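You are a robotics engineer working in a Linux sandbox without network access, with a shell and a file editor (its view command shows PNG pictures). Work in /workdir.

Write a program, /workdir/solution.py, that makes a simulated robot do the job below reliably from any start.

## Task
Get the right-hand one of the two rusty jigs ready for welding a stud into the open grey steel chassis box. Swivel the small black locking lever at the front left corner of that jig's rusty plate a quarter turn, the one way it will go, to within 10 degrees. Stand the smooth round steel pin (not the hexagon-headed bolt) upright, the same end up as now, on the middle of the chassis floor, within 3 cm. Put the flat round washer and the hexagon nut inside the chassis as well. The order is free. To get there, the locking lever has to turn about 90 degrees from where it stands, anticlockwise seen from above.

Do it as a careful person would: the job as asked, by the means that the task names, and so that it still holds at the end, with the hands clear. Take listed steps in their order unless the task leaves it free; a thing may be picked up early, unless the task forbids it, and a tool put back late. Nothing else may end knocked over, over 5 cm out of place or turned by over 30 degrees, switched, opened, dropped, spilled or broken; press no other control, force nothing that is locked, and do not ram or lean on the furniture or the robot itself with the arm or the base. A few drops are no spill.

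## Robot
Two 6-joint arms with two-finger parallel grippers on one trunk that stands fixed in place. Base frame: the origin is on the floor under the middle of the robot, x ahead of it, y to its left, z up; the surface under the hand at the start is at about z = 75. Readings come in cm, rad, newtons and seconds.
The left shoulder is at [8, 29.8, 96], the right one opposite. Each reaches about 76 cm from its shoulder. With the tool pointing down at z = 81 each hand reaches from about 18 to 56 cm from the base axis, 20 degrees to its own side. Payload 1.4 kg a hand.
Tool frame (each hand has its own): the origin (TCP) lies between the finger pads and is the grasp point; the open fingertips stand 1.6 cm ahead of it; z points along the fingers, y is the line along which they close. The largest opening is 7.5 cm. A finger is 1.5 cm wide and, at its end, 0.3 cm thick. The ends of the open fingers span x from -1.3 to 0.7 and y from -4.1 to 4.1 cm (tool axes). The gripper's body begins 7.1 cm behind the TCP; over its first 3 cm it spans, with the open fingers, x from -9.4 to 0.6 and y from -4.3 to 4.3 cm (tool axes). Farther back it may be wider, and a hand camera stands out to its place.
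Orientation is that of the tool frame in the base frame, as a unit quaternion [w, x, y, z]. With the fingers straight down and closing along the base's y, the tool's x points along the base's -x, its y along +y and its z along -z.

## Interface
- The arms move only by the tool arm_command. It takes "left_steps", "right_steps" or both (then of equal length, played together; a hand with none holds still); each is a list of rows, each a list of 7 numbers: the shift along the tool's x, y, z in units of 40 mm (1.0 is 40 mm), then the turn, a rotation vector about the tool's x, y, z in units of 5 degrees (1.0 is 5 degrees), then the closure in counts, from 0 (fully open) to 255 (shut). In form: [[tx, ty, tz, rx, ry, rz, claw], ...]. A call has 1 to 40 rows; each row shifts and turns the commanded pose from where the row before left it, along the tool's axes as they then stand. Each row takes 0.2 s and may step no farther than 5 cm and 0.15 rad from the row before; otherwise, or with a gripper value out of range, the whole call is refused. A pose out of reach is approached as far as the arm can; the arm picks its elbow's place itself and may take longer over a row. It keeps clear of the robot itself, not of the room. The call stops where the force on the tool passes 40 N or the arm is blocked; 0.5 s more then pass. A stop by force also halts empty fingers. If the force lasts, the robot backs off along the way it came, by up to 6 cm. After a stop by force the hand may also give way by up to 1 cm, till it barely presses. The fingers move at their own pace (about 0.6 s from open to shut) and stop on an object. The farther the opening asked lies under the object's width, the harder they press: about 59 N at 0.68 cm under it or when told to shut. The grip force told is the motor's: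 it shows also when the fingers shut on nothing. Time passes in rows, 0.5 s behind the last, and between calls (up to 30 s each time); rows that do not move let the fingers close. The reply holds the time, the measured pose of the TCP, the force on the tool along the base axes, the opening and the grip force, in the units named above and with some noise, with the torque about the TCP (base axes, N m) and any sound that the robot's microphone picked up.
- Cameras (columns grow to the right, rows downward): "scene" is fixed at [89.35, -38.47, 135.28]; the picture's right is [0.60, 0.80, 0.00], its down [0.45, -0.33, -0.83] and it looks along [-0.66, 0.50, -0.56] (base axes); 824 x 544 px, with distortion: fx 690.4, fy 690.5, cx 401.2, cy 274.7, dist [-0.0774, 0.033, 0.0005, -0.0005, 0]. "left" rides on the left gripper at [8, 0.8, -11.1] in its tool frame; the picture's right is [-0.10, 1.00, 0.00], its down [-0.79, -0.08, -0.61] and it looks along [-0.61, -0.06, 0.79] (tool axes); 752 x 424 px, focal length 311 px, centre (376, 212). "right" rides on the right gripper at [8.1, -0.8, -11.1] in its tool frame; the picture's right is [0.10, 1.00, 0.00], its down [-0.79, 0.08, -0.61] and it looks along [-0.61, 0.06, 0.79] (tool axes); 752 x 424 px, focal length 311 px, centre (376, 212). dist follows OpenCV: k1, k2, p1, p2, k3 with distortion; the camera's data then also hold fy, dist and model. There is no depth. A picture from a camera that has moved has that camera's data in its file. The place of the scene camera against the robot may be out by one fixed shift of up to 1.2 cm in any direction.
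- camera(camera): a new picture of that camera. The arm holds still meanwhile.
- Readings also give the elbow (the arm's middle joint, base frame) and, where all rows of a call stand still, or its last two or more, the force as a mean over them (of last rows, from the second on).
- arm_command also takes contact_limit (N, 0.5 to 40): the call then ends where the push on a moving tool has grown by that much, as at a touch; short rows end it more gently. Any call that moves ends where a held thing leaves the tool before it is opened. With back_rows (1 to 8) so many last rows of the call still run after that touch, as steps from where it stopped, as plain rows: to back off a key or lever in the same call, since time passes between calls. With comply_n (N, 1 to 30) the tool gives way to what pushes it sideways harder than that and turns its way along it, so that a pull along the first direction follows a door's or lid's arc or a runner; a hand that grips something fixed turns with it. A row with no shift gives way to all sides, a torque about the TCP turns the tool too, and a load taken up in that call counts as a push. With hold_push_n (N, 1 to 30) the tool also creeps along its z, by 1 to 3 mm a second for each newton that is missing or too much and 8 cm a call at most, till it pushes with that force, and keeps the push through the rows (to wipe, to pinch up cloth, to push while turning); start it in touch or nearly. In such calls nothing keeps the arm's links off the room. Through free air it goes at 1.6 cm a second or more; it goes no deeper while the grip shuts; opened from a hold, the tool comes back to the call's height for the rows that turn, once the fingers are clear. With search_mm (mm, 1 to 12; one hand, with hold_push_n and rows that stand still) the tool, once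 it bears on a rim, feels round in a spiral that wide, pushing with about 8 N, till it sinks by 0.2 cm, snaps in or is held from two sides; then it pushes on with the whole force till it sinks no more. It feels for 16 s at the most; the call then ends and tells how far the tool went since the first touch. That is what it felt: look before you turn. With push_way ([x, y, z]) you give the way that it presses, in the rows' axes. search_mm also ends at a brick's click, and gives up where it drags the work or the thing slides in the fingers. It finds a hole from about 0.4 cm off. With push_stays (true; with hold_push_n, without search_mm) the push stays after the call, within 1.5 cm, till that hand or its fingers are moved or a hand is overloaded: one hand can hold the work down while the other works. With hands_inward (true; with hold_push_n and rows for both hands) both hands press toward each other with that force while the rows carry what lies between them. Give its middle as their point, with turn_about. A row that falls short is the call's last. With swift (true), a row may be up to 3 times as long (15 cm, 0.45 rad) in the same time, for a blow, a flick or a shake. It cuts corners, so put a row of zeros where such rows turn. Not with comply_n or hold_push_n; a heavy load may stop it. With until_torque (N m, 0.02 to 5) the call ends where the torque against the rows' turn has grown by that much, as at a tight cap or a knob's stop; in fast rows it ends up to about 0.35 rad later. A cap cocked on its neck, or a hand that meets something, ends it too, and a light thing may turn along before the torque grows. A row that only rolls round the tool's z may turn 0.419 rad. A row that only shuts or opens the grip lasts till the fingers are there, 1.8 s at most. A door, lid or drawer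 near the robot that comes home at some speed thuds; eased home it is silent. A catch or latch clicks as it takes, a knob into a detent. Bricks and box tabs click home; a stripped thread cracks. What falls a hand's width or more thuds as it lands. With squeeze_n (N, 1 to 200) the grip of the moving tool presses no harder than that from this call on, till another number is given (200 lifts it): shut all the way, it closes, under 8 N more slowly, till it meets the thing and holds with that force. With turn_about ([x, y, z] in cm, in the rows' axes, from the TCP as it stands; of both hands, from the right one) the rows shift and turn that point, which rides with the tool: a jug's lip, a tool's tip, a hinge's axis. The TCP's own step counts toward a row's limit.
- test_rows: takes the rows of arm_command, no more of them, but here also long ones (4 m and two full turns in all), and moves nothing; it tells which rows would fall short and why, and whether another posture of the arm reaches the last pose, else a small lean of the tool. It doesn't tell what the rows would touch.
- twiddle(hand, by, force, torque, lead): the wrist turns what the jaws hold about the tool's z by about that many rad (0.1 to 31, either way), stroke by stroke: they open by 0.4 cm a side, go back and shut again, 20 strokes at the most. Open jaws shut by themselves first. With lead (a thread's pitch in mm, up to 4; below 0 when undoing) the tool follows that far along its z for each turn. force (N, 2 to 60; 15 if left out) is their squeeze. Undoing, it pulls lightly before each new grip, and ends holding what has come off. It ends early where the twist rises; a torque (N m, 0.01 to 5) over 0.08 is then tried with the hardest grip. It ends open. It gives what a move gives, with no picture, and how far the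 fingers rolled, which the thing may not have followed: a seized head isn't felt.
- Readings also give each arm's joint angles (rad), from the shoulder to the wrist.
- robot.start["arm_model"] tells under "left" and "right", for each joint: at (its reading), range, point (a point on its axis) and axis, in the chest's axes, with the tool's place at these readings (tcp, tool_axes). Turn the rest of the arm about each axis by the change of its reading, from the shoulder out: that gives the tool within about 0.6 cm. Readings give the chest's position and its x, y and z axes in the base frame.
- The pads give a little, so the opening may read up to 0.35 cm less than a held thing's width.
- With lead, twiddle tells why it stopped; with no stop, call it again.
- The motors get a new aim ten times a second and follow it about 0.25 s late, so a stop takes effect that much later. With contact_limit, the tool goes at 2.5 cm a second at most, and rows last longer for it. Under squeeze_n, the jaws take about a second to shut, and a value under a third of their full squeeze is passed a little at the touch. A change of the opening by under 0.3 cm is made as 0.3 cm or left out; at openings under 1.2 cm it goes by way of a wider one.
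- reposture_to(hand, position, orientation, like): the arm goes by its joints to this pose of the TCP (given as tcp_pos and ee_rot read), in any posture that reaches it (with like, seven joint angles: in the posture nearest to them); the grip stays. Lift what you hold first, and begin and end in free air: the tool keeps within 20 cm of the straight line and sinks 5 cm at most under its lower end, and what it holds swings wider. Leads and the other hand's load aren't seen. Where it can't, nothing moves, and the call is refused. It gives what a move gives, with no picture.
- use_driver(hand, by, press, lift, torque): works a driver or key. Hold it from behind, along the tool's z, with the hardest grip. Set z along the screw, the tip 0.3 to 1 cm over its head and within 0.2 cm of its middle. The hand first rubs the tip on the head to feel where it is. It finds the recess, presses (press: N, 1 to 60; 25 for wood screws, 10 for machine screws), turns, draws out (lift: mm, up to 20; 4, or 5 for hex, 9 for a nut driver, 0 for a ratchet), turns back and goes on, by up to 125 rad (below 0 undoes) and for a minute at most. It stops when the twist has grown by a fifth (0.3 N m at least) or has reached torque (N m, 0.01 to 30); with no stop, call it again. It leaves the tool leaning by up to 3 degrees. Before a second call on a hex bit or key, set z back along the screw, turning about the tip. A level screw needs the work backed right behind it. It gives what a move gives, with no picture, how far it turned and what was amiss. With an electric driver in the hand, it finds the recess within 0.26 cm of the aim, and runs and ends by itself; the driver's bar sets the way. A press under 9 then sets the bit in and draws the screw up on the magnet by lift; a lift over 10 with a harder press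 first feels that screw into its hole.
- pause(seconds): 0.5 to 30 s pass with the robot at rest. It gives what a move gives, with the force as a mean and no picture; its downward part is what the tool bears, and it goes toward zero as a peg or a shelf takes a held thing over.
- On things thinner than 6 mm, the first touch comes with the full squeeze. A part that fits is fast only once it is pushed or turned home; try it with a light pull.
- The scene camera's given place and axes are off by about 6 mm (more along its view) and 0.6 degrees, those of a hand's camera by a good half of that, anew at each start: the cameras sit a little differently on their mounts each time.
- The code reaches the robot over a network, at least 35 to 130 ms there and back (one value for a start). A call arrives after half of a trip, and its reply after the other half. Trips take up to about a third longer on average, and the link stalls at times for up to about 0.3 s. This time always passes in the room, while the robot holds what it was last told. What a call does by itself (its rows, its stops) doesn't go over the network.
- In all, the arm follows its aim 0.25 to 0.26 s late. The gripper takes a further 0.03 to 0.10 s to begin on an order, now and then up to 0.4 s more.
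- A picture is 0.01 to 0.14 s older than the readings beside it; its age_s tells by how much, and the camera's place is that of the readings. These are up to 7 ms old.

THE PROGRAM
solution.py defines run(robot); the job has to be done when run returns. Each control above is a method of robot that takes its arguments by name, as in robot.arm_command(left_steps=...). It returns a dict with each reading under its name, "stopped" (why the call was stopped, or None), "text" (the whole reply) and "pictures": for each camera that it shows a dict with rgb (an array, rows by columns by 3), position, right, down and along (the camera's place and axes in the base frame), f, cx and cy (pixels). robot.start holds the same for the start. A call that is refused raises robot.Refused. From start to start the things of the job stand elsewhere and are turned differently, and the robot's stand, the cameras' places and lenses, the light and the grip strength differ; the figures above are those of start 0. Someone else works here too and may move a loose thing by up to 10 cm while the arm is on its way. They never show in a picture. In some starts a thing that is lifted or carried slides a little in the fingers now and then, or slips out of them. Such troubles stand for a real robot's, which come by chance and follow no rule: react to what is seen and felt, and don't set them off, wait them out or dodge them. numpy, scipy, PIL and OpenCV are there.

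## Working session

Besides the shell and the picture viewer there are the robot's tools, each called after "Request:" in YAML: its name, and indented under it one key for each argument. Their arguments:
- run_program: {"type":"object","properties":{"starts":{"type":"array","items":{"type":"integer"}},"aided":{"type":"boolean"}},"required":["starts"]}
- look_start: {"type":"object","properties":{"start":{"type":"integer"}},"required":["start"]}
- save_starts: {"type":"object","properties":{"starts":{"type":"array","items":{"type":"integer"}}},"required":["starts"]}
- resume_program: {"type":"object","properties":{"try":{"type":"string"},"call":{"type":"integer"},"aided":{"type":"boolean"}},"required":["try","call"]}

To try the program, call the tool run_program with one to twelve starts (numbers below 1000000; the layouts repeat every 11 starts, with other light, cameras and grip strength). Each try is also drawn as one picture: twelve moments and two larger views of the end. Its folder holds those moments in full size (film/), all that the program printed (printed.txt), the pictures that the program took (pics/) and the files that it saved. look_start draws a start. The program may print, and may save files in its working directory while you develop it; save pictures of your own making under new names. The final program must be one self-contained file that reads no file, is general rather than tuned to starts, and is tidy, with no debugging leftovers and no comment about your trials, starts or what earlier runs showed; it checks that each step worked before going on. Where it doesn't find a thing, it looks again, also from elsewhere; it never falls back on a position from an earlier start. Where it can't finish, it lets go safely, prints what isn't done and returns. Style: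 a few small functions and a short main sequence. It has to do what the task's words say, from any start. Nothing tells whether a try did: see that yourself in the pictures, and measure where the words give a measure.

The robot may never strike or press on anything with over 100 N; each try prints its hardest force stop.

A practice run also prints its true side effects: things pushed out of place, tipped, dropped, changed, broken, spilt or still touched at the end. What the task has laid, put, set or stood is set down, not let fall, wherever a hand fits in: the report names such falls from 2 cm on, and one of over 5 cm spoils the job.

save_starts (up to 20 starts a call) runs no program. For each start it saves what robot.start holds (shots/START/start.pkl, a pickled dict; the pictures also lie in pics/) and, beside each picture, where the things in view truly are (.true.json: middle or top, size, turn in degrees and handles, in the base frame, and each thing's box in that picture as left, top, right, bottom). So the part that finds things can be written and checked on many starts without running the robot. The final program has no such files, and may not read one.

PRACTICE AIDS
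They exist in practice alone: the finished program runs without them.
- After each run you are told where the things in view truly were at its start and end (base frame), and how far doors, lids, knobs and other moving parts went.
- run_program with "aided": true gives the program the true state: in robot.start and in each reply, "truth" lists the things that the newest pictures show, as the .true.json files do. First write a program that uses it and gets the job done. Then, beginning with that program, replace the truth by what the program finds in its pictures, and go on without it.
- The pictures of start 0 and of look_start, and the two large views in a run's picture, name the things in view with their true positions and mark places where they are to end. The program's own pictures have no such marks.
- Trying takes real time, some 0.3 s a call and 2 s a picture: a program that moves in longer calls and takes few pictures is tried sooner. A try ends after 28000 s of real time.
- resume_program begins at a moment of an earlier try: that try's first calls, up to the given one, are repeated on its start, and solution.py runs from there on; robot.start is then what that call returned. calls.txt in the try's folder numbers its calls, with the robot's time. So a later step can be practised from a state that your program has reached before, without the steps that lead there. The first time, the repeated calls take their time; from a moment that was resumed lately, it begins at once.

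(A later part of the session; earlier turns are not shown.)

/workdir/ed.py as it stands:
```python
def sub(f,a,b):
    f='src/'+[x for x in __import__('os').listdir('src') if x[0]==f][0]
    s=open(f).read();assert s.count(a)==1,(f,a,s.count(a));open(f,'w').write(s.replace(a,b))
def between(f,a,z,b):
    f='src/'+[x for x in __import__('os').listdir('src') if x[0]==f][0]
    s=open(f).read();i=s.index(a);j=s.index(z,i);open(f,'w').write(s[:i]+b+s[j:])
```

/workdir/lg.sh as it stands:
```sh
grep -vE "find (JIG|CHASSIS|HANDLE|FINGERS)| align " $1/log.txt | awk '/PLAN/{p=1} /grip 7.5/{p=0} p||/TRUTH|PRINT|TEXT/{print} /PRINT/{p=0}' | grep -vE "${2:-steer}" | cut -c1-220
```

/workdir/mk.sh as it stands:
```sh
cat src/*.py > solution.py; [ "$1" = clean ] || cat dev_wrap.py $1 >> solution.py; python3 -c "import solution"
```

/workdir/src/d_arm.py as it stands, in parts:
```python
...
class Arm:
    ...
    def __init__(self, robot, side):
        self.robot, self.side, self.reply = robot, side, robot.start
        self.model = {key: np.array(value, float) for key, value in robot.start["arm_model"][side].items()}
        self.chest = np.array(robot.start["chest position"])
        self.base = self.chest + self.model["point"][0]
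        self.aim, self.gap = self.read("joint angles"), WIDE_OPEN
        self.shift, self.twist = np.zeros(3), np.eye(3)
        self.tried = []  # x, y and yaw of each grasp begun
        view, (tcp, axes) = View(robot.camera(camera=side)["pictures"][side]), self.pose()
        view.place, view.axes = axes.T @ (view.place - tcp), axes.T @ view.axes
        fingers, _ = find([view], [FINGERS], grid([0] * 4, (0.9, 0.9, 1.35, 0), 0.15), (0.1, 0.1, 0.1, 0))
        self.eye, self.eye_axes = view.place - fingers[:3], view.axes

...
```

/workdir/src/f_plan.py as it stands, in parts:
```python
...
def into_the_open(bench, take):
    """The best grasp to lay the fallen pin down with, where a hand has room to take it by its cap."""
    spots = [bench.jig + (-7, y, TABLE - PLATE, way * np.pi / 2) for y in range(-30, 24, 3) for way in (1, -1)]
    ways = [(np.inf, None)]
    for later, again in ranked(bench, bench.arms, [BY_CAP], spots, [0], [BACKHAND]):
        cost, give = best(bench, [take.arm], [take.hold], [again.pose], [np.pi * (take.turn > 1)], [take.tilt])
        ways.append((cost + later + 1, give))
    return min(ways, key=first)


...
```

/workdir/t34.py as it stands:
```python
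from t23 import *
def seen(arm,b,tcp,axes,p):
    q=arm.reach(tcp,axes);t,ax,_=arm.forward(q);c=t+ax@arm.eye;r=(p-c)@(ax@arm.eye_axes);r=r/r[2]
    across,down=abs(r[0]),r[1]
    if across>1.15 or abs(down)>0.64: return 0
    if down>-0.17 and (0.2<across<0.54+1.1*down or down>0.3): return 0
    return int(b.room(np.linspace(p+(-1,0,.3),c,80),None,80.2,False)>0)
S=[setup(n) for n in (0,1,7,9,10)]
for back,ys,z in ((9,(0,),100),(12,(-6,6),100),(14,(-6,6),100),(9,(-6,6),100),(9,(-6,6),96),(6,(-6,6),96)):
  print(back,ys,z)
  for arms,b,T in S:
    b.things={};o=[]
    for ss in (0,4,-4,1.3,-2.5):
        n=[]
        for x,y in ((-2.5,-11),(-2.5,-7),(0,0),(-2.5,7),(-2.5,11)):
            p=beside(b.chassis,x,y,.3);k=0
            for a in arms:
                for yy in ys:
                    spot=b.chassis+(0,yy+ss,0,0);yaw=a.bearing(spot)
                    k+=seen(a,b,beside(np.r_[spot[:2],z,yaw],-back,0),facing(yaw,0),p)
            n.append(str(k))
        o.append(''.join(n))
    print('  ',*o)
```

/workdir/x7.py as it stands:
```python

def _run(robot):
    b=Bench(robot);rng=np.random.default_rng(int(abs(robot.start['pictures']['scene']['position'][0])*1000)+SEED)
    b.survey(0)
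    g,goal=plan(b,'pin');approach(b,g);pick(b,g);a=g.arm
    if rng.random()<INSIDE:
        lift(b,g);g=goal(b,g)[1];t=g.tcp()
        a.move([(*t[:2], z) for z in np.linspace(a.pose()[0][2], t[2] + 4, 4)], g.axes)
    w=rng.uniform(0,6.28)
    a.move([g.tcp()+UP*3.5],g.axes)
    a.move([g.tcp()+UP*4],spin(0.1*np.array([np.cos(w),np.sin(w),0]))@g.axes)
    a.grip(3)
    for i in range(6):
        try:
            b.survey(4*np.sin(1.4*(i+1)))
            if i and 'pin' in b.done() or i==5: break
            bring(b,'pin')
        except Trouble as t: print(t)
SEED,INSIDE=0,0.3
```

```bash
cd /workdir && python3 - <<'E'
from ed import *
sub('d','''        self.chest = ''','''        self.model["range"][3, 0] = 0.52  # with the elbow nearly straight, the arm sways and misreads forces
        self.chest = ''')
E
sed -i 's/^for back,ys,z in .*/for back,ys,z in ((9,(-6,6),100),(10.5,(-6,6),100),(12,(-6,6),100),(10.5,(-6,6),97)):/' t34.py; python3 t34.py & python3 t23.py > v/t23.txt; wait; cat v/t23.txt; sh lg.sh runs/033_start2 "steer|look|press|TRUTH (nut|washer|lock)" | awk '$1>45' | cut -c1-190
```

```text
9 (-6, 6) 100
   22422 22242 24222 22422 24322
   23422 22432 43232 22422 24323
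   23333 22333 32221 22433 23321
   23322 22422 33222 23422 33322
   23422 22432 34221 22422 33322
10.5 (-6, 6) 100
   22422 22433 33321 22422 33422
   23422 22432 33221 23422 33322
   12422 22333 23222 12422 22322
   33422 23432 34221 33422 33322
   33422 22432 34222 23422 33422
12 (-6, 6) 100
   23432 22433 34422 23432 33422
   33422 23433 34221 33432 33422
   22422 11432 23222 22422 22422
   33422 33432 34222 33422 34422
   33432 23443 34422 33432 34422
10.5 (-6, 6) 97
   23432 12333 33321 23432 33422
   33422 13433 33321 23432 33422
   22422 22332 23221 22422 22422
   33422 33433 34221 33422 33422
   33422 23433 34321 33432 33422
0 pin l c1.3 at(-6,-3) yaw-57 t20 room1.4 -> l c1.4 at(15,-14) yaw-35 t20 room3.4 6s
0 nut l c1.0 at(-8,9) yaw-67 t15 room1.9 -> l c1.5 at(12,-7) yaw0 t15 room1.8 2s
0 washer l c1.1 at(-6,23) yaw-90 t0 room2.0 -> l c2.2 at(12,-3) yaw0 t9 room0.7 4s
1 pin r c1.7 at(-4,-11) yaw6 t20 room1.1 -> r c1.4 at(15,-14) yaw30 t20 room3.4 6s
1 nut r c0.8 at(-9,-20) yaw65 t0 room1.8 -> r c1.3 at(12,-21) yaw0 t9 room1.5 3s
1 washer l c1.2 at(-1,20) yaw87 t5 room2.1 -> l c1.6 at(12,-7) yaw-5 t9 room1.4 2s
2 pin r c1.4 at(-6,-21) yaw58 t15 room1.1 -> r c1.3 at(15,-14) yaw35 t15 room3.1 6s
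2 nut r c1.0 at(-7,-15) yaw87 t5 room2.0 -> r c1.4 at(12,-21) yaw0 t9 room1.5 4s
2 washer l c2.0 at(4,19) yaw88 t0 room0.7 -> l c1.5 at(12,-7) yaw-5 t9 room1.4 3s
3 pin r c2.2 at(-3,-12) yaw-0 t10 room0.7 -> r c1.2 at(15,-14) yaw30 t10 room2.7 5s
3 nut l c1.1 at(-7,3) yaw-86 t0 room1.2 -> l c1.5 at(12,-7) yaw0 t9 room1.5 4s
3 washer l c0.7 at(-8,16) yaw-32 t-5 room2.0 -> l c2.3 at(12,-3) yaw0 t9 room0.7 3s
4 pin r c2.1 at(-3,-24) yaw12 t10 room0.6 -> r c1.2 at(15,-14) yaw30 t10 room2.7 3s
4 nut l c1.1 at(-10,7) yaw-63 t10 room1.3 -> l c1.5 at(12,-7) yaw-10 t10 room1.6 3s
4 washer l c1.3 at(-5,12) yaw-10 t5 room0.9 -> l c2.3 at(12,-3) yaw0 t9 room0.7 3s
6 pin l c1.2 at(-7,2) yaw-80 t20 room2.2 -> l c1.4 at(15,-14) yaw-35 t20 room3.4 6s
6 nut l c1.1 at(-8,8) yaw53 t5 room1.9 -> l c1.5 at(12,-7) yaw0 t9 room1.5 3s
6 washer l c0.8 at(-9,16) yaw14 t-10 room1.9 -> l c2.2 at(12,-3) yaw0 t9 room0.7 4s
7 pin r c3.2 at(-2,-19) yaw-0 t20 room0.5 -> r c1.4 at(18,-12) yaw30 t20 room3.8 10s
7 nut r c2.3 at(-5,-2) yaw142 t-5 room0.9 -> r c1.4 at(18,-20) yaw20 t9 room1.4 3s
7 washer l c0.7 at(-8,18) yaw-55 t0 room2.2 -> l c1.9 at(13,-2) yaw15 t9 room1.0 4s
8 pin l c1.3 at(-5,7) yaw-38 t20 room1.2 -> l c1.4 at(15,-14) yaw-35 t20 room3.4 7s
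8 nut l c0.8 at(-9,12) yaw-98 t0 room3.6 -> l c1.5 at(12,-7) yaw0 t9 room1.5 3s
8 washer l c0.8 at(3,21) yaw5 t0 room1.6 -> l c2.2 at(12,-3) yaw0 t9 room0.7 5s
9 pin r c0.9 at(-10,-16) yaw34 t-10 room1.6 -> r c1.4 at(15,-14) yaw85 t-10 room2.4 2s
9 nut l c3.0 at(-5,10) yaw-88 t5 room0.4 -> l c1.6 at(12,-7) yaw0 t9 room1.5 3s
9 washer l c0.6 at(3,23) yaw-10 t0 room2.2 -> l c2.3 at(12,-3) yaw0 t9 room0.7 3s
10 pin r c1.4 at(-5,-4) yaw107 t0 room1.2 -> r c1.0 at(15,-14) yaw30 t0 room1.8 5s
10 nut l c1.3 at(-7,8) yaw-94 t0 room1.5 -> l c1.5 at(12,-7) yaw0 t9 room1.5 2s
10 washer l c0.8 at(-5,22) yaw-67 t0 room2.1 -> l c2.2 at(12,-3) yaw0 t9 room0.7 2s
 48 sink True
 49 grip 2.3 -> 2.3 0.1 [32.69 -8.25 81.59]
 50 grip 3.3 -> 3.3 0.0 [32.35 -8.48 81.7 ]
 51 grip 3.3 -> 3.3 0.0 [32.35 -8.48 81.7 ]
 58 TRUTH stop pin {'centre': [29.0, -11.2, 75.7], 'size': [1.9, 1.6, 5.8], 'yaw': -175.0, 'tilt': 87, 'foot_top_z': [74.8, 76.7]}
 58 TRUTH bolt {'centre': [27.6, -15.8, 75.9], 'size': [5.8, 2.0, 1.7], 'yaw': -79.0, 'tilt': 0, 'foot_top_z': [75.0, 76.7]}
 95 PLAN left fallen pin a-2.4 b0.0 at [ -5.93 -23.54  -5.    -1.48] yaw-85 turn0 tilt20 lean0.2 room1.3 cost 2.1 -> left fallen pin a-2.4 b0.0 at [-7.   12.   -5.   -1.57] yaw-90 turn0 tilt
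 98 grip 2.5 -> 2.53 0.1 [26.88 -9.24 94.03]
100 find fallen pin [ 29.   -11.59  75.    -1.46] 0.69 
102 find fallen pin [ 28.89 -11.19  75.    -1.46] 0.63 
113 sink True
114 find fallen pin [ 28.91 -11.57  74.87  -1.49] 0.66 
116 sink True
116 PRINT the hand does not get down to the pin
161 PLAN left fallen pin a-2.4 b0.0 at [ -5.89 -23.7   -5.    -1.49] yaw-115 turn-30 tilt10 lean0.2 room1.4 cost 2.9 -> left fallen pin a-2.4 b0.0 at [-7.   12.   -5.   -1.57] yaw-90 turn0 t
164 grip 2.5 -> 2.45 0.1 [27.82 -8.13 94.02]
166 find fallen pin [ 29.2  -10.58  75.    -1.47] 0.86 
168 find fallen pin [ 28.97 -10.61  75.    -1.57] 0.2 
178 sink True
179 find fallen pin [ 28.87 -10.51  74.99  -1.52] 0.25 
180 grip 0.0 -> 1.14 9.6 [28.96 -7.96 76.83]
181 grip 0.0 -> 1.14 9.2 [28.96 -7.96 76.83]
189 sink True
191 grip 2.0 -> 2.03 0.0 [27.68 27.17 76.66]
193 grip 2.63 -> 2.62 0.1 [27.62 27.18 99.84]
200 TRUTH stop pin {'centre': [28.1, 24.3, 75.7], 'size': [1.9, 1.6, 5.8], 'yaw': 180.0, 'tilt': 87, 'foot_top_z': [74.8, 76.7]}
200 TRUTH bolt {'centre': [26.0, -15.1, 75.9], 'size': [5.8, 2.0, 1.7], 'yaw': -36.0, 'tilt': 0, 'foot_top_z': [75.0, 76.7]}
237 PLAN left fallen pin a-2.4 b0.0 at [-6.63 12.17 -5.   -1.56] yaw-89 turn0 tilt0 lean0.0 room1.7 cost 1.0 -> left fallen pin a-2.4 b0.0 at [-7.   12.   -5.   -1.57] yaw-90 turn0 tilt0 lea
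240 grip 2.5 -> 2.42 0.1 [28.45 27.08 94.23]
242 find fallen pin [28.08 24.27 75.   -1.56] 0.85 
244 find fallen pin [27.97 24.17 75.   -1.54] 0.89 
251 sink True
252 find fallen pin [27.97 24.38 74.85 -1.53] -0.12 
253 grip 0.0 -> 1.17 6.3 [27.75 26.8  76.47]
254 grip 0.0 -> 1.17 6.2 [27.75 26.8  76.47]
263 sink True
265 grip 2.0 -> 1.97 0.1 [28.14 27.08 76.46]
267 grip 2.57 -> 2.58 0.0 [28.11 26.98 99.64]
274 TRUTH stop pin {'centre': [27.9, 24.6, 75.7], 'size': [1.9, 1.6, 5.8], 'yaw': -179.0, 'tilt': 87, 'foot_top_z': [74.8, 76.7]}
```

```bash
cd /workdir && python3 - <<'E'
from ed import *
sub('f','ways.append((cost + later + 1, give))','ways.append((cost + later + 3.5, give))')
E
sed -i 's/SEED,INSIDE=.*/SEED,INSIDE=1,0.35/' x7.py; sh mk.sh x7.py
```

```text
(no output)
```

Request:
run_program:
  starts: [0,1,3,6,7,8,9,10]
  aided: true

```text
start 0: the program ran to its end; ended at 967 s after 371 calls; force stops 0; side effects: stop pin tipped; stop pin on the floor; stop pin was dropped, not set down; picture: runs/034_start0/film.png
truly, at the start (base frame, cm): locking lever middle [34.8, 13.1, 82.6], turned to 0.0 degrees (shut 0.0, open 90.0); stop pin middle [29.0, 9.2, 77.9], turned 123.0 degrees; steel chassis middle [49.5, -1.5, 84.6], turned -90.0 degrees; washer middle [28.9, 35.1, 75.1], turned -120.0 degrees; nut middle [26.5, 21.3, 75.4], turned 113.0 degrees; right swing clamp arm middle [47.6, -22.4, 90.5], turned to 0.0 degrees (shut 0.0, open 90.0); right swing clamp rod middle [51.6, -22.4, 87.3], slid to 0.0 (shut 0.0, open 1.2); air tube offcut middle [44.2, -38.8, 75.3], turned -90.0 degrees; start box lead middle [26.5, -31.0, 74.4]; steel strip middle [55.4, -36.7, 75.1], turned -72.0 degrees; red start button middle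 [51.1, -49.2, 82.8], slid to -0.0 (shut 0.0, open 0.4); left swing clamp arm middle [48.5, 20.0, 91.7], turned to 0.0 degrees (shut 0.0, open 90.0); start button box middle [50.4, -48.5, 78.9], turned -48.0 degrees; left swing clamp rod middle [46.2, 20.0, 87.5], slid to 0.0 (shut 0.0, open 3.0); bolt middle [28.0, -6.2, 75.9], turned -90.0 degrees; foot switch middle [33.6, 54.6, 79.3], turned -90.0 degrees
truly, at the end (base frame, cm): locking lever middle [34.8, 13.1, 82.6], turned to 0.0 degrees (shut 0.0, open 90.0); steel chassis middle [49.5, -1.5, 84.6], turned -90.0 degrees; washer middle [28.9, 35.1, 75.1], turned -120.0 degrees; nut middle [26.5, 21.3, 75.4], turned 113.0 degrees; start box lead middle [26.5, -31.0, 74.4]; left swing clamp rod middle [46.2, 20.0, 87.5], slid to 0.0 (shut 0.0, open 3.0); left swing clamp arm middle [48.5, 20.0, 91.7], turned to 0.0 degrees (shut 0.0, open 90.0); right swing clamp arm middle [47.6, -22.4, 90.5], turned to 0.0 degrees (shut 0.0, open 90.0); bolt middle [28.0, -6.2, 75.9], turned -90.0 degrees; foot switch middle [33.6, 54.6, 79.3], turned -90.0 degrees; pedal lead middle [25.6, 38.9, 66.1]; right swing clamp rod middle [51.6, -22.4, 87.3], slid to 0.0 (shut 0.0, open 1.2); air tube offcut middle [44.2, -38.8, 75.3], turned -90.0 degrees; rear jig near clamp rod middle [52.9, 52.1, 88.3], slid to 0.0 (shut 0.0, open 2.5); rear jig near clamp arm middle [52.9, 54.4, 92.7], turned to 0.0 degrees (shut 0.0, open 90.0); earth lead middle [25.9, 4.1, 67.6]
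truly, parts that move: locking lever turns from 0 (shut) to 90 (open) degrees: 0 at the start, 0 to 0 on the way, 0 at the end; right swing clamp arm turns from 0 (shut) to 90 (open) degrees: 0 at the start, 0 to 0 on the way, 0 at the end; right swing clamp rod slides from 0 (shut) to 12 (open) mm: 0 at the start, 0 to 0 on the way, 0 at the end; red start button slides from 0 (shut) to 4 (open) mm: -0 at the start, -0 to -0 on the way, -0 at the end; left swing clamp arm turns from 0 (shut) to 90 (open) degrees: 0 at the start, 0 to 0 on the way, 0 at the end; left swing clamp rod slides from 0 (shut) to 30 (open) mm: 0 at the start, 0 to 0 on the way, 0 at the end; rear jig near clamp rod slides from 0 (shut) to 25 (open) mm: 0 at the start, 0 to 0 on the way, 0 at the end; rear jig near clamp arm turns from 0 (shut) to 90 (open) degrees: 0 at the start, 0 to 0 on the way, 0 at the end
the left arm was stopped: stopped in row 8 (left hand): the held thing left the tool; the commanded pose is now the measured one
the pin is not to be seen
the pin is not to be seen
the pin is not to be seen

start 1: the program ran to its end; ended at 298 s after 128 calls; force stops 0; side effects: none; picture: runs/034_start1/film.png
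truly, at the start (base frame, cm): locking lever middle [34.8, 8.1, 82.6], turned to 0.0 degrees (shut 0.0, open 90.0); stop pin middle [31.2, -4.1, 77.9], turned 66.0 degrees; steel chassis middle [49.5, -6.5, 84.6], turned -90.0 degrees; washer middle [33.5, 27.6, 75.1], turned 77.0 degrees; nut middle [26.0, -12.8, 75.4], turned -55.0 degrees; start box lead middle [26.5, -36.0, 74.4]; left swing clamp rod middle [46.2, 15.0, 87.5], slid to 0.0 (shut 0.0, open 3.0); bolt middle [28.0, -19.3, 75.9], turned -90.0 degrees; right swing clamp arm middle [47.6, -27.4, 90.5], turned to 0.0 degrees (shut 0.0, open 90.0); left swing clamp arm middle [48.5, 15.0, 91.7], turned to 0.0 degrees (shut 0.0, open 90.0); rear jig near clamp rod middle [52.9, 47.1, 88.3], slid to 0.0 (shut 0.0, open 2.5); right swing clamp rod middle [51.6, -27.4, 87.3], slid to 0.0 (shut 0.0, open 1.2); foot switch middle [33.6, 49.6, 79.3], turned -90.0 degrees; rear jig near clamp arm middle [52.9, 49.4, 92.7], turned to 0.0 degrees (shut 0.0, open 90.0); air tube offcut middle [44.2, -43.8, 75.3], turned -90.0 degrees; pedal lead middle [25.6, 33.9, 66.1]
truly, at the end (base frame, cm): locking lever middle [34.8, 8.1, 82.6], turned to 0.0 degrees (shut 0.0, open 90.0); stop pin middle [49.7, -6.5, 83.1], turned 88.0 degrees; steel chassis middle [49.5, -6.5, 84.6], turned -90.0 degrees; washer middle [33.5, 27.6, 75.1], turned 77.0 degrees; nut middle [26.0, -12.8, 75.4], turned -55.0 degrees; start box lead middle [26.5, -36.0, 74.4]; bolt middle [28.0, -19.3, 75.9], turned -90.0 degrees; right swing clamp arm middle [47.6, -27.4, 90.5], turned to 0.0 degrees (shut 0.0, open 90.0); left swing clamp rod middle [46.2, 15.0, 87.5], slid to 0.0 (shut 0.0, open 3.0); foot switch middle [33.6, 49.6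, 79.3], turned -90.0 degrees; left swing clamp arm middle [48.5, 15.0, 91.7], turned to 0.0 degrees (shut 0.0, open 90.0); right swing clamp rod middle [51.6, -27.4, 87.3], slid to 0.0 (shut 0.0, open 1.2); pedal lead middle [25.6, 33.9, 66.1]; air tube offcut middle [44.2, -43.8, 75.3], turned -90.0 degrees; rear jig near clamp arm middle [52.9, 49.4, 92.7], turned to 0.0 degrees (shut 0.0, open 90.0); rear jig near clamp rod middle [52.9, 47.1, 88.3], slid to 0.0 (shut 0.0, open 2.5)
truly, parts that move: locking lever turns from 0 (shut) to 90 (open) degrees: 0 at the start, 0 to 0 on the way, 0 at the end; left swing clamp rod slides from 0 (shut) to 30 (open) mm: 0 at the start, 0 to 0 on the way, 0 at the end; right swing clamp arm turns from 0 (shut) to 90 (open) degrees: 0 at the start, 0 to 0 on the way, 0 at the end; left swing clamp arm turns from 0 (shut) to 90 (open) degrees: 0 at the start, 0 to 0 on the way, 0 at the end; rear jig near clamp rod slides from 0 (shut) to 25 (open) mm: 0 at the start, 0 to 0 on the way, 0 at the end; right swing clamp rod slides from 0 (shut) to 12 (open) mm: 0 at the start, 0 to 0 on the way, 0 at the end; rear jig near clamp arm turns from 0 (shut) to 90 (open) degrees: 0 at the start, 0 to 0 on the way, 0 at the end; red start button slides from 0 (shut) to 4 (open) mm: -0 at the start, -0 to -0 on the way, -0 at the end

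start 3: the program ran to its end; ended at 296 s after 136 calls; force stops 0; side effects: none; picture: runs/034_start3/film.png
truly, at the start (base frame, cm): locking lever middle [34.8, 8.1, 82.6], turned to 0.0 degrees (shut 0.0, open 90.0); stop pin middle [32.1, -5.0, 77.9], turned 115.0 degrees; steel chassis middle [49.5, -6.5, 84.6], turned -90.0 degrees; washer middle [27.1, 23.1, 75.1], turned -127.0 degrees; nut middle [27.5, 10.7, 75.4], turned 34.0 degrees; start box lead middle [26.5, -36.0, 74.4]; right swing clamp arm middle [47.6, -27.4, 90.5], turned to 0.0 degrees (shut 0.0, open 90.0); right swing clamp rod middle [51.6, -27.4, 87.3], slid to 0.0 (shut 0.0, open 1.2); bolt middle [28.0, -11.8, 75.9], turned -90.0 degrees; air tube offcut middle [44.2, -43.8, 75.3], turned -90.0 degrees; left swing clamp arm middle [48.5, 15.0, 91.7], turned to 0.0 degrees (shut 0.0, open 90.0); left swing clamp rod middle [46.2, 15.0, 87.5], slid to 0.0 (shut 0.0, open 3.0); steel strip middle [55.4, -41.7, 75.1], turned -72.0 degrees; red start button middle [51.1, -54.2, 82.8], slid to -0.0 (shut 0.0, open 0.4); start button box middle [50.4, -53.5, 78.9], turned -48.0 degrees; earth lead middle [25.9, -0.9, 67.6]
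truly, at the end (base frame, cm): locking lever middle [34.8, 8.1, 82.6], turned to 0.0 degrees (shut 0.0, open 90.0); stop pin middle [50.1, -6.0, 83.1], turned 152.0 degrees; steel chassis middle [49.5, -6.5, 84.6], turned -90.0 degrees; washer middle [27.1, 23.1, 75.1], turned -127.0 degrees; nut middle [27.5, 10.7, 75.4], turned 34.0 degrees; start box lead middle [26.5, -36.0, 74.4]; right swing clamp arm middle [47.6, -27.4, 90.5], turned to 0.0 degrees (shut 0.0, open 90.0); foot switch middle [33.6, 49.6, 79.3], turned -90.0 degrees; bolt middle [28.0, -11.8, 75.9], turned -90.0 degrees; left swing clamp rod middle [46.2, 15.0, 87.5], slid to 0.0 (shut 0.0, open 3.0); left swing clamp arm middle [48.5, 15.0, 91.7], turned to 0.0 degrees (shut 0.0, open 90.0); right swing clamp rod middle [51.6, -27.4, 87.3], slid to 0.0 (shut 0.0, open 1.2); pedal lead middle [25.6, 33.9, 66.1]; air tube offcut middle [44.2, -43.8, 75.3], turned -90.0 degrees; rear jig near clamp rod middle [52.9, 47.1, 88.3], slid to 0.0 (shut 0.0, open 2.5); rear jig near clamp arm middle [52.9, 49.4, 92.7], turned to 0.0 degrees (shut 0.0, open 90.0)
truly, parts that move: locking lever turns from 0 (shut) to 90 (open) degrees: 0 at the start, 0 to 0 on the way, 0 at the end; right swing clamp arm turns from 0 (shut) to 90 (open) degrees: 0 at the start, 0 to 0 on the way, 0 at the end; right swing clamp rod slides from 0 (shut) to 12 (open) mm: 0 at the start, 0 to 0 on the way, 0 at the end; left swing clamp arm turns from 0 (shut) to 90 (open) degrees: 0 at the start, 0 to 0 on the way, 0 at the end; left swing clamp rod slides from 0 (shut) to 30 (open) mm: 0 at the start, 0 to 0 on the way, 0 at the end; red start button slides from 0 (shut) to 4 (open) mm: -0 at the start, -0 to -0 on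 the way, -0 at the end; rear jig near clamp arm turns from 0 (shut) to 90 (open) degrees: 0 at the start, 0 to 0 on the way, 0 at the end; rear jig near clamp rod slides from 0 (shut) to 25 (open) mm: 0 at the start, 0 to 0 on the way, 0 at the end

start 6: the program ran to its end; ended at 300 s after 131 calls; force stops 0; side effects: none; picture: runs/034_start6/film.png
truly, at the start (base frame, cm): locking lever middle [34.8, 13.1, 82.6], turned to 0.0 degrees (shut 0.0, open 90.0); stop pin middle [28.0, 14.7, 77.9], turned 160.0 degrees; steel chassis middle [49.5, -1.5, 84.6], turned -90.0 degrees; washer middle [25.7, 28.7, 75.1], turned 54.0 degrees; nut middle [27.1, 19.8, 75.4], turned 113.0 degrees; right swing clamp arm middle [47.6, -22.4, 90.5], turned to 0.0 degrees (shut 0.0, open 90.0); right swing clamp rod middle [51.6, -22.4, 87.3], slid to 0.0 (shut 0.0, open 1.2); air tube offcut middle [44.2, -38.8, 75.3], turned -90.0 degrees; start box lead middle [26.5, -31.0, 74.4]; steel strip middle [55.4, -36.7, 75.1], turned -72.0 degrees; red start button middle [51.1, -49.2, 82.8], slid to -0.0 (shut 0.0, open 0.4); left swing clamp arm middle [48.5, 20.0, 91.7], turned to 0.0 degrees (shut 0.0, open 90.0); left swing clamp rod middle [46.2, 20.0, 87.5], slid to 0.0 (shut 0.0, open 3.0); start button box middle [50.4, -48.5, 78.9], turned -48.0 degrees; bolt middle [28.0, 1.0, 75.9], turned -90.0 degrees; hammer middle [47.8, -72.0, 76.5], turned -105.0 degrees
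truly, at the end (base frame, cm): locking lever middle [34.8, 13.1, 82.6], turned to 0.0 degrees (shut 0.0, open 90.0); stop pin middle [49.6, -1.4, 83.1], turned -146.0 degrees; steel chassis middle [49.5, -1.5, 84.6], turned -90.0 degrees; washer middle [25.7, 28.7, 75.1], turned 54.0 degrees; nut middle [27.1, 19.8, 75.4], turned 113.0 degrees; start box lead middle [26.5, -31.0, 74.4]; right swing clamp arm middle [47.6, -22.4, 90.5], turned to 0.0 degrees (shut 0.0, open 90.0); left swing clamp rod middle [46.2, 20.0, 87.5], slid to 0.0 (shut 0.0, open 3.0); left swing clamp arm middle [48.5, 20.0, 91.7], turned to 0.0 degrees (shut 0.0, open 90.0); foot switch middle [33.6, 54.6, 79.3], turned -90.0 degrees; right swing clamp rod middle [51.6, -22.4, 87.3], slid to 0.0 (shut 0.0, open 1.2); pedal lead middle [25.6, 38.9, 66.1]; air tube offcut middle [44.2, -38.8, 75.3], turned -90.0 degrees; bolt middle [28.0, 1.0, 75.9], turned -90.0 degrees; red start button middle [51.1, -49.2, 82.8], slid to -0.0 (shut 0.0, open 0.4); rear jig near clamp rod middle [52.9, 52.1, 88.3], slid to 0.0 (shut 0.0, open 2.5)
truly, parts that move: locking lever turns from 0 (shut) to 90 (open) degrees: 0 at the start, 0 to 0 on the way, 0 at the end; right swing clamp arm turns from 0 (shut) to 90 (open) degrees: 0 at the start, 0 to 0 on the way, 0 at the end; right swing clamp rod slides from 0 (shut) to 12 (open) mm: 0 at the start, 0 to 0 on the way, 0 at the end; red start button slides from 0 (shut) to 4 (open) mm: -0 at the start, -0 to -0 on the way, -0 at the end; left swing clamp arm turns from 0 (shut) to 90 (open) degrees: 0 at the start, 0 to 0 on the way, 0 at the end; left swing clamp rod slides from 0 (shut) to 30 (open) mm: 0 at the start, 0 to 0 on the way, 0 at the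 end; rear jig near clamp rod slides from 0 (shut) to 25 (open) mm: 0 at the start, 0 to 0 on the way, 0 at the end; rear jig near clamp arm turns from 0 (shut) to 90 (open) degrees: 0 at the start, 0 to 0 on the way, 0 at the end

start 7: the program ran to its end; ended at 829 s after 315 calls; force stops 0; side effects: stop pin tipped; stop pin was let fall 4 cm into its place; picture: runs/034_start7/film.png
truly, at the start (base frame, cm): locking lever middle [34.8, 8.1, 82.6], turned to 0.0 degrees (shut 0.0, open 90.0); stop pin middle [32.6, -11.9, 77.9], turned 155.0 degrees; steel chassis middle [53.1, -4.8, 84.6], turned -72.0 degrees; washer middle [26.5, 25.2, 75.1], turned 120.0 degrees; nut middle [29.5, 5.0, 75.4], turned -33.0 degrees; start box lead middle [26.5, -36.0, 74.4]; right swing clamp arm middle [47.6, -27.4, 90.5], turned to 0.0 degrees (shut 0.0, open 90.0); right swing clamp rod middle [51.6, -27.4, 87.3], slid to 0.0 (shut 0.0, open 1.2); bolt middle [28.0, -13.2, 75.9], turned -90.0 degrees; air tube offcut middle [44.2, -43.8, 75.3], turned -90.0 degrees; left swing clamp arm middle [48.5, 15.0, 91.7], turned to 0.0 degrees (shut 0.0, open 90.0); left swing clamp rod middle [46.2, 15.0, 87.5], slid to 0.0 (shut 0.0, open 3.0); steel strip middle [55.4, -41.7, 75.1], turned -72.0 degrees; red start button middle [51.1, -54.2, 82.8], slid to -0.0 (shut 0.0, open 0.4); start button box middle [50.4, -53.5, 78.9], turned -48.0 degrees; earth lead middle [25.9, -0.9, 67.6]
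truly, at the end (base frame, cm): locking lever middle [34.8, 8.1, 82.6], turned to 0.0 degrees (shut 0.0, open 90.0); steel chassis middle [53.1, -4.8, 84.6], turned -72.0 degrees; washer middle [26.5, 25.2, 75.1], turned 120.0 degrees; nut middle [29.5, 5.0, 75.4], turned -33.0 degrees; start box lead middle [26.5, -36.0, 74.4]; right swing clamp arm middle [47.6, -27.4, 90.5], turned to 0.0 degrees (shut 0.0, open 90.0); bolt middle [28.0, -13.2, 75.9], turned -90.0 degrees; foot switch middle [33.6, 49.6, 79.3], turned -90.0 degrees; left swing clamp rod middle [46.2, 15.0, 87.5], slid to 0.0 (shut 0.0, open 3.0); left swing clamp arm middle [48.5, 15.0, 91.7], turned to 0.0 degrees (shut 0.0, open 90.0); right swing clamp rod middle [51.6, -27.4, 87.3], slid to 0.0 (shut 0.0, open 1.2); pedal lead middle [25.6, 33.9, 66.1]; red start button middle [51.1, -54.2, 82.8], slid to -0.0 (shut 0.0, open 0.4); earth lead middle [25.9, -0.9, 67.6]; steel strip middle [55.4, -41.7, 75.1], turned -72.0 degrees; start button box middle [50.4, -53.5, 78.9], turned -48.0 degrees
truly, parts that move: locking lever turns from 0 (shut) to 90 (open) degrees: 0 at the start, 0 to 0 on the way, 0 at the end; right swing clamp arm turns from 0 (shut) to 90 (open) degrees: 0 at the start, 0 to 0 on the way, 0 at the end; right swing clamp rod slides from 0 (shut) to 12 (open) mm: 0 at the start, 0 to 0 on the way, 0 at the end; left swing clamp arm turns from 0 (shut) to 90 (open) degrees: 0 at the start, 0 to 0 on the way, 0 at the end; left swing clamp rod slides from 0 (shut) to 30 (open) mm: 0 at the start, 0 to 0 on the way, 0 at the end; red start button slides from 0 (shut) to 4 (open) mm: -0 at the start, -0 to -0 on the way, -0 at the end; rear jig near clamp rod slides from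 0 (shut) to 25 (open) mm: 0 at the start, 0 to 0 on the way, 0 at the end; rear jig near clamp arm turns from 0 (shut) to 90 (open) degrees: 0 at the start, 0 to 0 on the way, 0 at the end
the pin is not to be seen
the pin is not to be seen
the pin is not to be seen
the pin is not to be seen
the pin is not to be seen

start 8: the program ran to its end; ended at 289 s after 126 calls; force stops 0; side effects: none; picture: runs/034_start8/film.png
truly, at the start (base frame, cm): locking lever middle [34.8, 13.1, 82.6], turned to 0.0 degrees (shut 0.0, open 90.0); stop pin middle [29.5, 19.5, 77.9], turned 22.0 degrees; steel chassis middle [49.5, -1.5, 84.6], turned -90.0 degrees; washer middle [37.8, 33.7, 75.1], turned 135.0 degrees; nut middle [25.7, 23.9, 75.4], turned 82.0 degrees; right swing clamp arm middle [47.6, -22.4, 90.5], turned to 0.0 degrees (shut 0.0, open 90.0); right swing clamp rod middle [51.6, -22.4, 87.3], slid to 0.0 (shut 0.0, open 1.2); air tube offcut middle [44.2, -38.8, 75.3], turned -90.0 degrees; start box lead middle [26.5, -31.0, 74.4]; steel strip middle [55.4, -36.7, 75.1], turned -72.0 degrees; red start button middle [51.1, -49.2, 82.8], slid to -0.0 (shut 0.0, open 0.4); start button box middle [50.4, -48.5, 78.9], turned -48.0 degrees; left swing clamp arm middle [48.5, 20.0, 91.7], turned to 0.0 degrees (shut 0.0, open 90.0); left swing clamp rod middle [46.2, 20.0, 87.5], slid to 0.0 (shut 0.0, open 3.0); bolt middle [28.0, -2.9, 75.9], turned -90.0 degrees; foot switch middle [33.6, 54.6, 79.3], turned -90.0 degrees
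truly, at the end (base frame, cm): locking lever middle [34.8, 13.1, 82.6], turned to 0.0 degrees (shut 0.0, open 90.0); stop pin middle [49.7, -1.2, 83.1], turned 95.0 degrees; steel chassis middle [49.5, -1.5, 84.6], turned -90.0 degrees; washer middle [37.8, 33.7, 75.1], turned 135.0 degrees; nut middle [25.7, 23.9, 75.4], turned 82.0 degrees; start box lead middle [26.5, -31.0, 74.4]; right swing clamp arm middle [47.6, -22.4, 90.5], turned to 0.0 degrees (shut 0.0, open 90.0); left swing clamp rod middle [46.2, 20.0, 87.5], slid to 0.0 (shut 0.0, open 3.0); left swing clamp arm middle [48.5, 20.0, 91.7], turned to 0.0 degrees (shut 0.0, open 90.0); right swing clamp rod middle [51.6, -22.4, 87.3], slid to 0.0 (shut 0.0, open 1.2); foot switch middle [33.6, 54.6, 79.3], turned -90.0 degrees; pedal lead middle [25.6, 38.9, 66.1]; air tube offcut middle [44.2, -38.8, 75.3], turned -90.0 degrees; bolt middle [28.0, -2.9, 75.9], turned -90.0 degrees; red start button middle [51.1, -49.2, 82.8], slid to -0.0 (shut 0.0, open 0.4); earth lead middle [25.9, 4.1, 67.6]
truly, parts that move: locking lever turns from 0 (shut) to 90 (open) degrees: 0 at the start, 0 to 0 on the way, 0 at the end; right swing clamp arm turns from 0 (shut) to 90 (open) degrees: 0 at the start, 0 to 0 on the way, 0 at the end; right swing clamp rod slides from 0 (shut) to 12 (open) mm: 0 at the start, 0 to 0 on the way, 0 at the end; red start button slides from 0 (shut) to 4 (open) mm: -0 at the start, -0 to -0 on the way, -0 at the end; left swing clamp arm turns from 0 (shut) to 90 (open) degrees: 0 at the start, 0 to 0 on the way, 0 at the end; left swing clamp rod slides from 0 (shut) to 30 (open) mm: 0 at the start, 0 to 0 on the way, 0 at the end; rear jig near clamp rod slides from 0 (shut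) to 25 (open) mm: 0 at the start, 0 to 0 on the way, 0 at the end; rear jig near clamp arm turns from 0 (shut) to 90 (open) degrees: 0 at the start, 0 to 0 on the way, 0 at the end

start 9: the program ran to its end; ended at 940 s after 367 calls; force stops 0; side effects: stop pin tipped; picture: runs/034_start9/film.png
truly, at the start (base frame, cm): locking lever middle [29.8, 3.1, 82.6], turned to 0.0 degrees (shut 0.0, open 90.0); stop pin middle [20.3, -13.8, 77.9], turned 94.0 degrees; steel chassis middle [44.5, -11.5, 84.6], turned -90.0 degrees; washer middle [32.5, 25.1, 75.1], turned 140.0 degrees; nut middle [24.8, 12.0, 75.4], turned -18.0 degrees; right swing clamp arm middle [42.6, -32.4, 90.5], turned to 0.1 degrees (shut 0.0, open 90.0); right swing clamp rod middle [46.6, -32.4, 87.3], slid to 0.0 (shut 0.0, open 1.2); rear jig near clamp rod middle [47.9, 42.1, 88.3], slid to 0.0 (shut 0.0, open 2.5); rear jig near clamp arm middle [47.9, 44.4, 92.7], turned to 0.0 degrees (shut 0.0, open 90.0); left swing clamp arm middle [43.5, 10.0, 91.7], turned to 0.0 degrees (shut 0.0, open 90.0); left swing clamp rod middle [41.2, 10.0, 87.5], slid to 0.0 (shut 0.0, open 3.0); foot switch middle [28.6, 44.6, 79.3], turned -90.0 degrees; bolt middle [23.0, -19.4, 75.9], turned -90.0 degrees; air tube offcut middle [39.2, -48.8, 75.3], turned -90.0 degrees; start box lead middle [21.5, -41.0, 74.4]; steel strip middle [50.4, -46.7, 75.1], turned -72.0 degrees
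truly, at the end (base frame, cm): locking lever middle [29.8, 3.1, 82.6], turned to 0.0 degrees (shut 0.0, open 90.0); stop pin middle [22.8, -27.2, 75.7], turned -4.0 degrees; steel chassis middle [44.5, -11.5, 84.6], turned -90.0 degrees; washer middle [32.5, 25.1, 75.1], turned 140.0 degrees; nut middle [24.8, 12.0, 75.4], turned -18.0 degrees; right swing clamp arm middle [42.6, -32.4, 90.5], turned to 0.1 degrees (shut 0.0, open 90.0); bolt middle [23.0, -19.4, 75.9], turned -90.0 degrees; foot switch middle [28.6, 44.6, 79.3], turned -90.0 degrees; start box lead middle [21.5, -41.0, 74.4]; right swing clamp rod middle [46.6, -32.4, 87.3], slid to 0.0 (shut 0.0, open 1.2); left swing clamp rod middle [41.2, 10.0, 87.5], slid to 0.0 (shut 0.0, open 3.0); rear jig near clamp arm middle [47.9, 44.4, 92.7], turned to 0.0 degrees (shut 0.0, open 90.0); left swing clamp arm middle [43.5, 10.0, 91.7], turned to 0.0 degrees (shut 0.0, open 90.0); rear jig near clamp rod middle [47.9, 42.1, 88.3], slid to 0.0 (shut 0.0, open 2.5); pedal lead middle [20.6, 28.9, 66.1]; air tube offcut middle [39.2, -48.8, 75.3], turned -90.0 degrees
truly, parts that move: locking lever turns from 0 (shut) to 90 (open) degrees: 0 at the start, 0 to 0 on the way, 0 at the end; right swing clamp arm turns from 0 (shut) to 90 (open) degrees: 0.1 at the start, 0.1 to 0.1 on the way, 0.1 at the end; right swing clamp rod slides from 0 (shut) to 12 (open) mm: 0 at the start, 0 to 0 on the way, 0 at the end; rear jig near clamp rod slides from 0 (shut) to 25 (open) mm: 0 at the start, 0 to 0 on the way, 0 at the end; rear jig near clamp arm turns from 0 (shut) to 90 (open) degrees: 0 at the start, 0 to 0 on the way, 0 at the end; left swing clamp arm turns from 0 (shut) to 90 (open) degrees: 0 at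 the start, 0 to 0 on the way, 0 at the end; left swing clamp rod slides from 0 (shut) to 30 (open) mm: 0 at the start, 0 to 0 on the way, 0 at the end; red start button slides from 0 (shut) to 4 (open) mm: -0 at the start, -0 to -0 on the way, -0 at the end
the right arm was stopped: stopped in row 8 (right hand): the held thing left the tool; the commanded pose is now the measured one
the pin is not to be seen
the pin is not to be seen
the pin is not to be seen

start 10: the program ran to its end; ended at 832 s after 318 calls; force stops 0; side effects: stop pin tipped; stop pin was dropped, not set down; stop pin was let fall 6 cm into its place; picture: runs/034_start10/film.png
truly, at the start (base frame, cm): locking lever middle [29.8, 8.1, 82.6], turned to 0.0 degrees (shut 0.0, open 90.0); stop pin middle [24.4, 3.7, 77.9], turned 47.0 degrees; steel chassis middle [44.5, -6.5, 84.6], turned -90.0 degrees; washer middle [24.5, 29.1, 75.1], turned -157.0 degrees; nut middle [22.8, 14.9, 75.4], turned -169.0 degrees; right swing clamp arm middle [42.6, -27.4, 90.5], turned to 0.0 degrees (shut 0.0, open 90.0); right swing clamp rod middle [46.6, -27.4, 87.3], slid to 0.0 (shut 0.0, open 1.2); start box lead middle [21.5, -36.0, 74.4]; air tube offcut middle [39.2, -43.8, 75.3], turned -90.0 degrees; left swing clamp arm middle [43.5, 15.0, 91.7], turned to 0.0 degrees (shut 0.0, open 90.0); left swing clamp rod middle [41.2, 15.0, 87.5], slid to 0.0 (shut 0.0, open 3.0); steel strip middle [50.4, -41.7, 75.1], turned -72.0 degrees; bolt middle [23.0, -6.6, 75.9], turned -90.0 degrees; red start button middle [46.1, -54.2, 82.8], slid to -0.0 (shut 0.0, open 0.4); start button box middle [45.4, -53.5, 78.9], turned -48.0 degrees; earth lead middle [20.9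, -0.9, 67.6]
truly, at the end (base frame, cm): locking lever middle [29.8, 8.1, 82.6], turned to 0.0 degrees (shut 0.0, open 90.0); stop pin middle [39.9, -4.8, 80.9], turned 40.0 degrees; steel chassis middle [44.5, -6.5, 84.6], turned -90.0 degrees; washer middle [24.5, 29.1, 75.1], turned -157.0 degrees; nut middle [22.8, 14.9, 75.4], turned -169.0 degrees; right swing clamp arm middle [42.6, -27.4, 90.5], turned to 0.0 degrees (shut 0.0, open 90.0); start box lead middle [21.5, -36.0, 74.4]; left swing clamp rod middle [41.2, 15.0, 87.5], slid to 0.0 (shut 0.0, open 3.0); left swing clamp arm middle [43.5, 15.0, 91.7], turned to 0.0 degrees (shut 0.0, open 90.0); right swing clamp rod middle [46.6, -27.4, 87.3], slid to 0.0 (shut 0.0, open 1.2); foot switch middle [28.6, 49.6, 79.3], turned -90.0 degrees; bolt middle [23.0, -6.6, 75.9], turned -90.0 degrees; pedal lead middle [20.6, 33.9, 66.1]; rear jig near clamp rod middle [47.9, 47.1, 88.3], slid to 0.0 (shut 0.0, open 2.5); rear jig near clamp arm middle [47.9, 49.4, 92.7], turned to 0.0 degrees (shut 0.0, open 90.0); air tube offcut middle [39.2, -43.8, 75.3], turned -90.0 degrees
truly, parts that move: locking lever turns from 0 (shut) to 90 (open) degrees: 0 at the start, 0 to 0 on the way, 0 at the end; right swing clamp arm turns from 0 (shut) to 90 (open) degrees: 0 at the start, 0 to 0 on the way, 0 at the end; right swing clamp rod slides from 0 (shut) to 12 (open) mm: 0 at the start, 0 to 0 on the way, 0 at the end; left swing clamp arm turns from 0 (shut) to 90 (open) degrees: 0 at the start, 0 to 0 on the way, 0 at the end; left swing clamp rod slides from 0 (shut) to 30 (open) mm: 0 at the start, 0 to 0 on the way, 0 at the end; red start button slides from 0 (shut) to 4 (open) mm: -0 at the start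, -0 to -0 on the way, -0 at the end; rear jig near clamp rod slides from 0 (shut) to 25 (open) mm: 0 at the start, 0 to 0 on the way, 0 at the end; rear jig near clamp arm turns from 0 (shut) to 90 (open) degrees: 0 at the start, 0 to 0 on the way, 0 at the end
the pin is not to be seen
the pin is not to be seen
the pin is not to be seen
the pin is not to be seen
the pin is not to be seen
```

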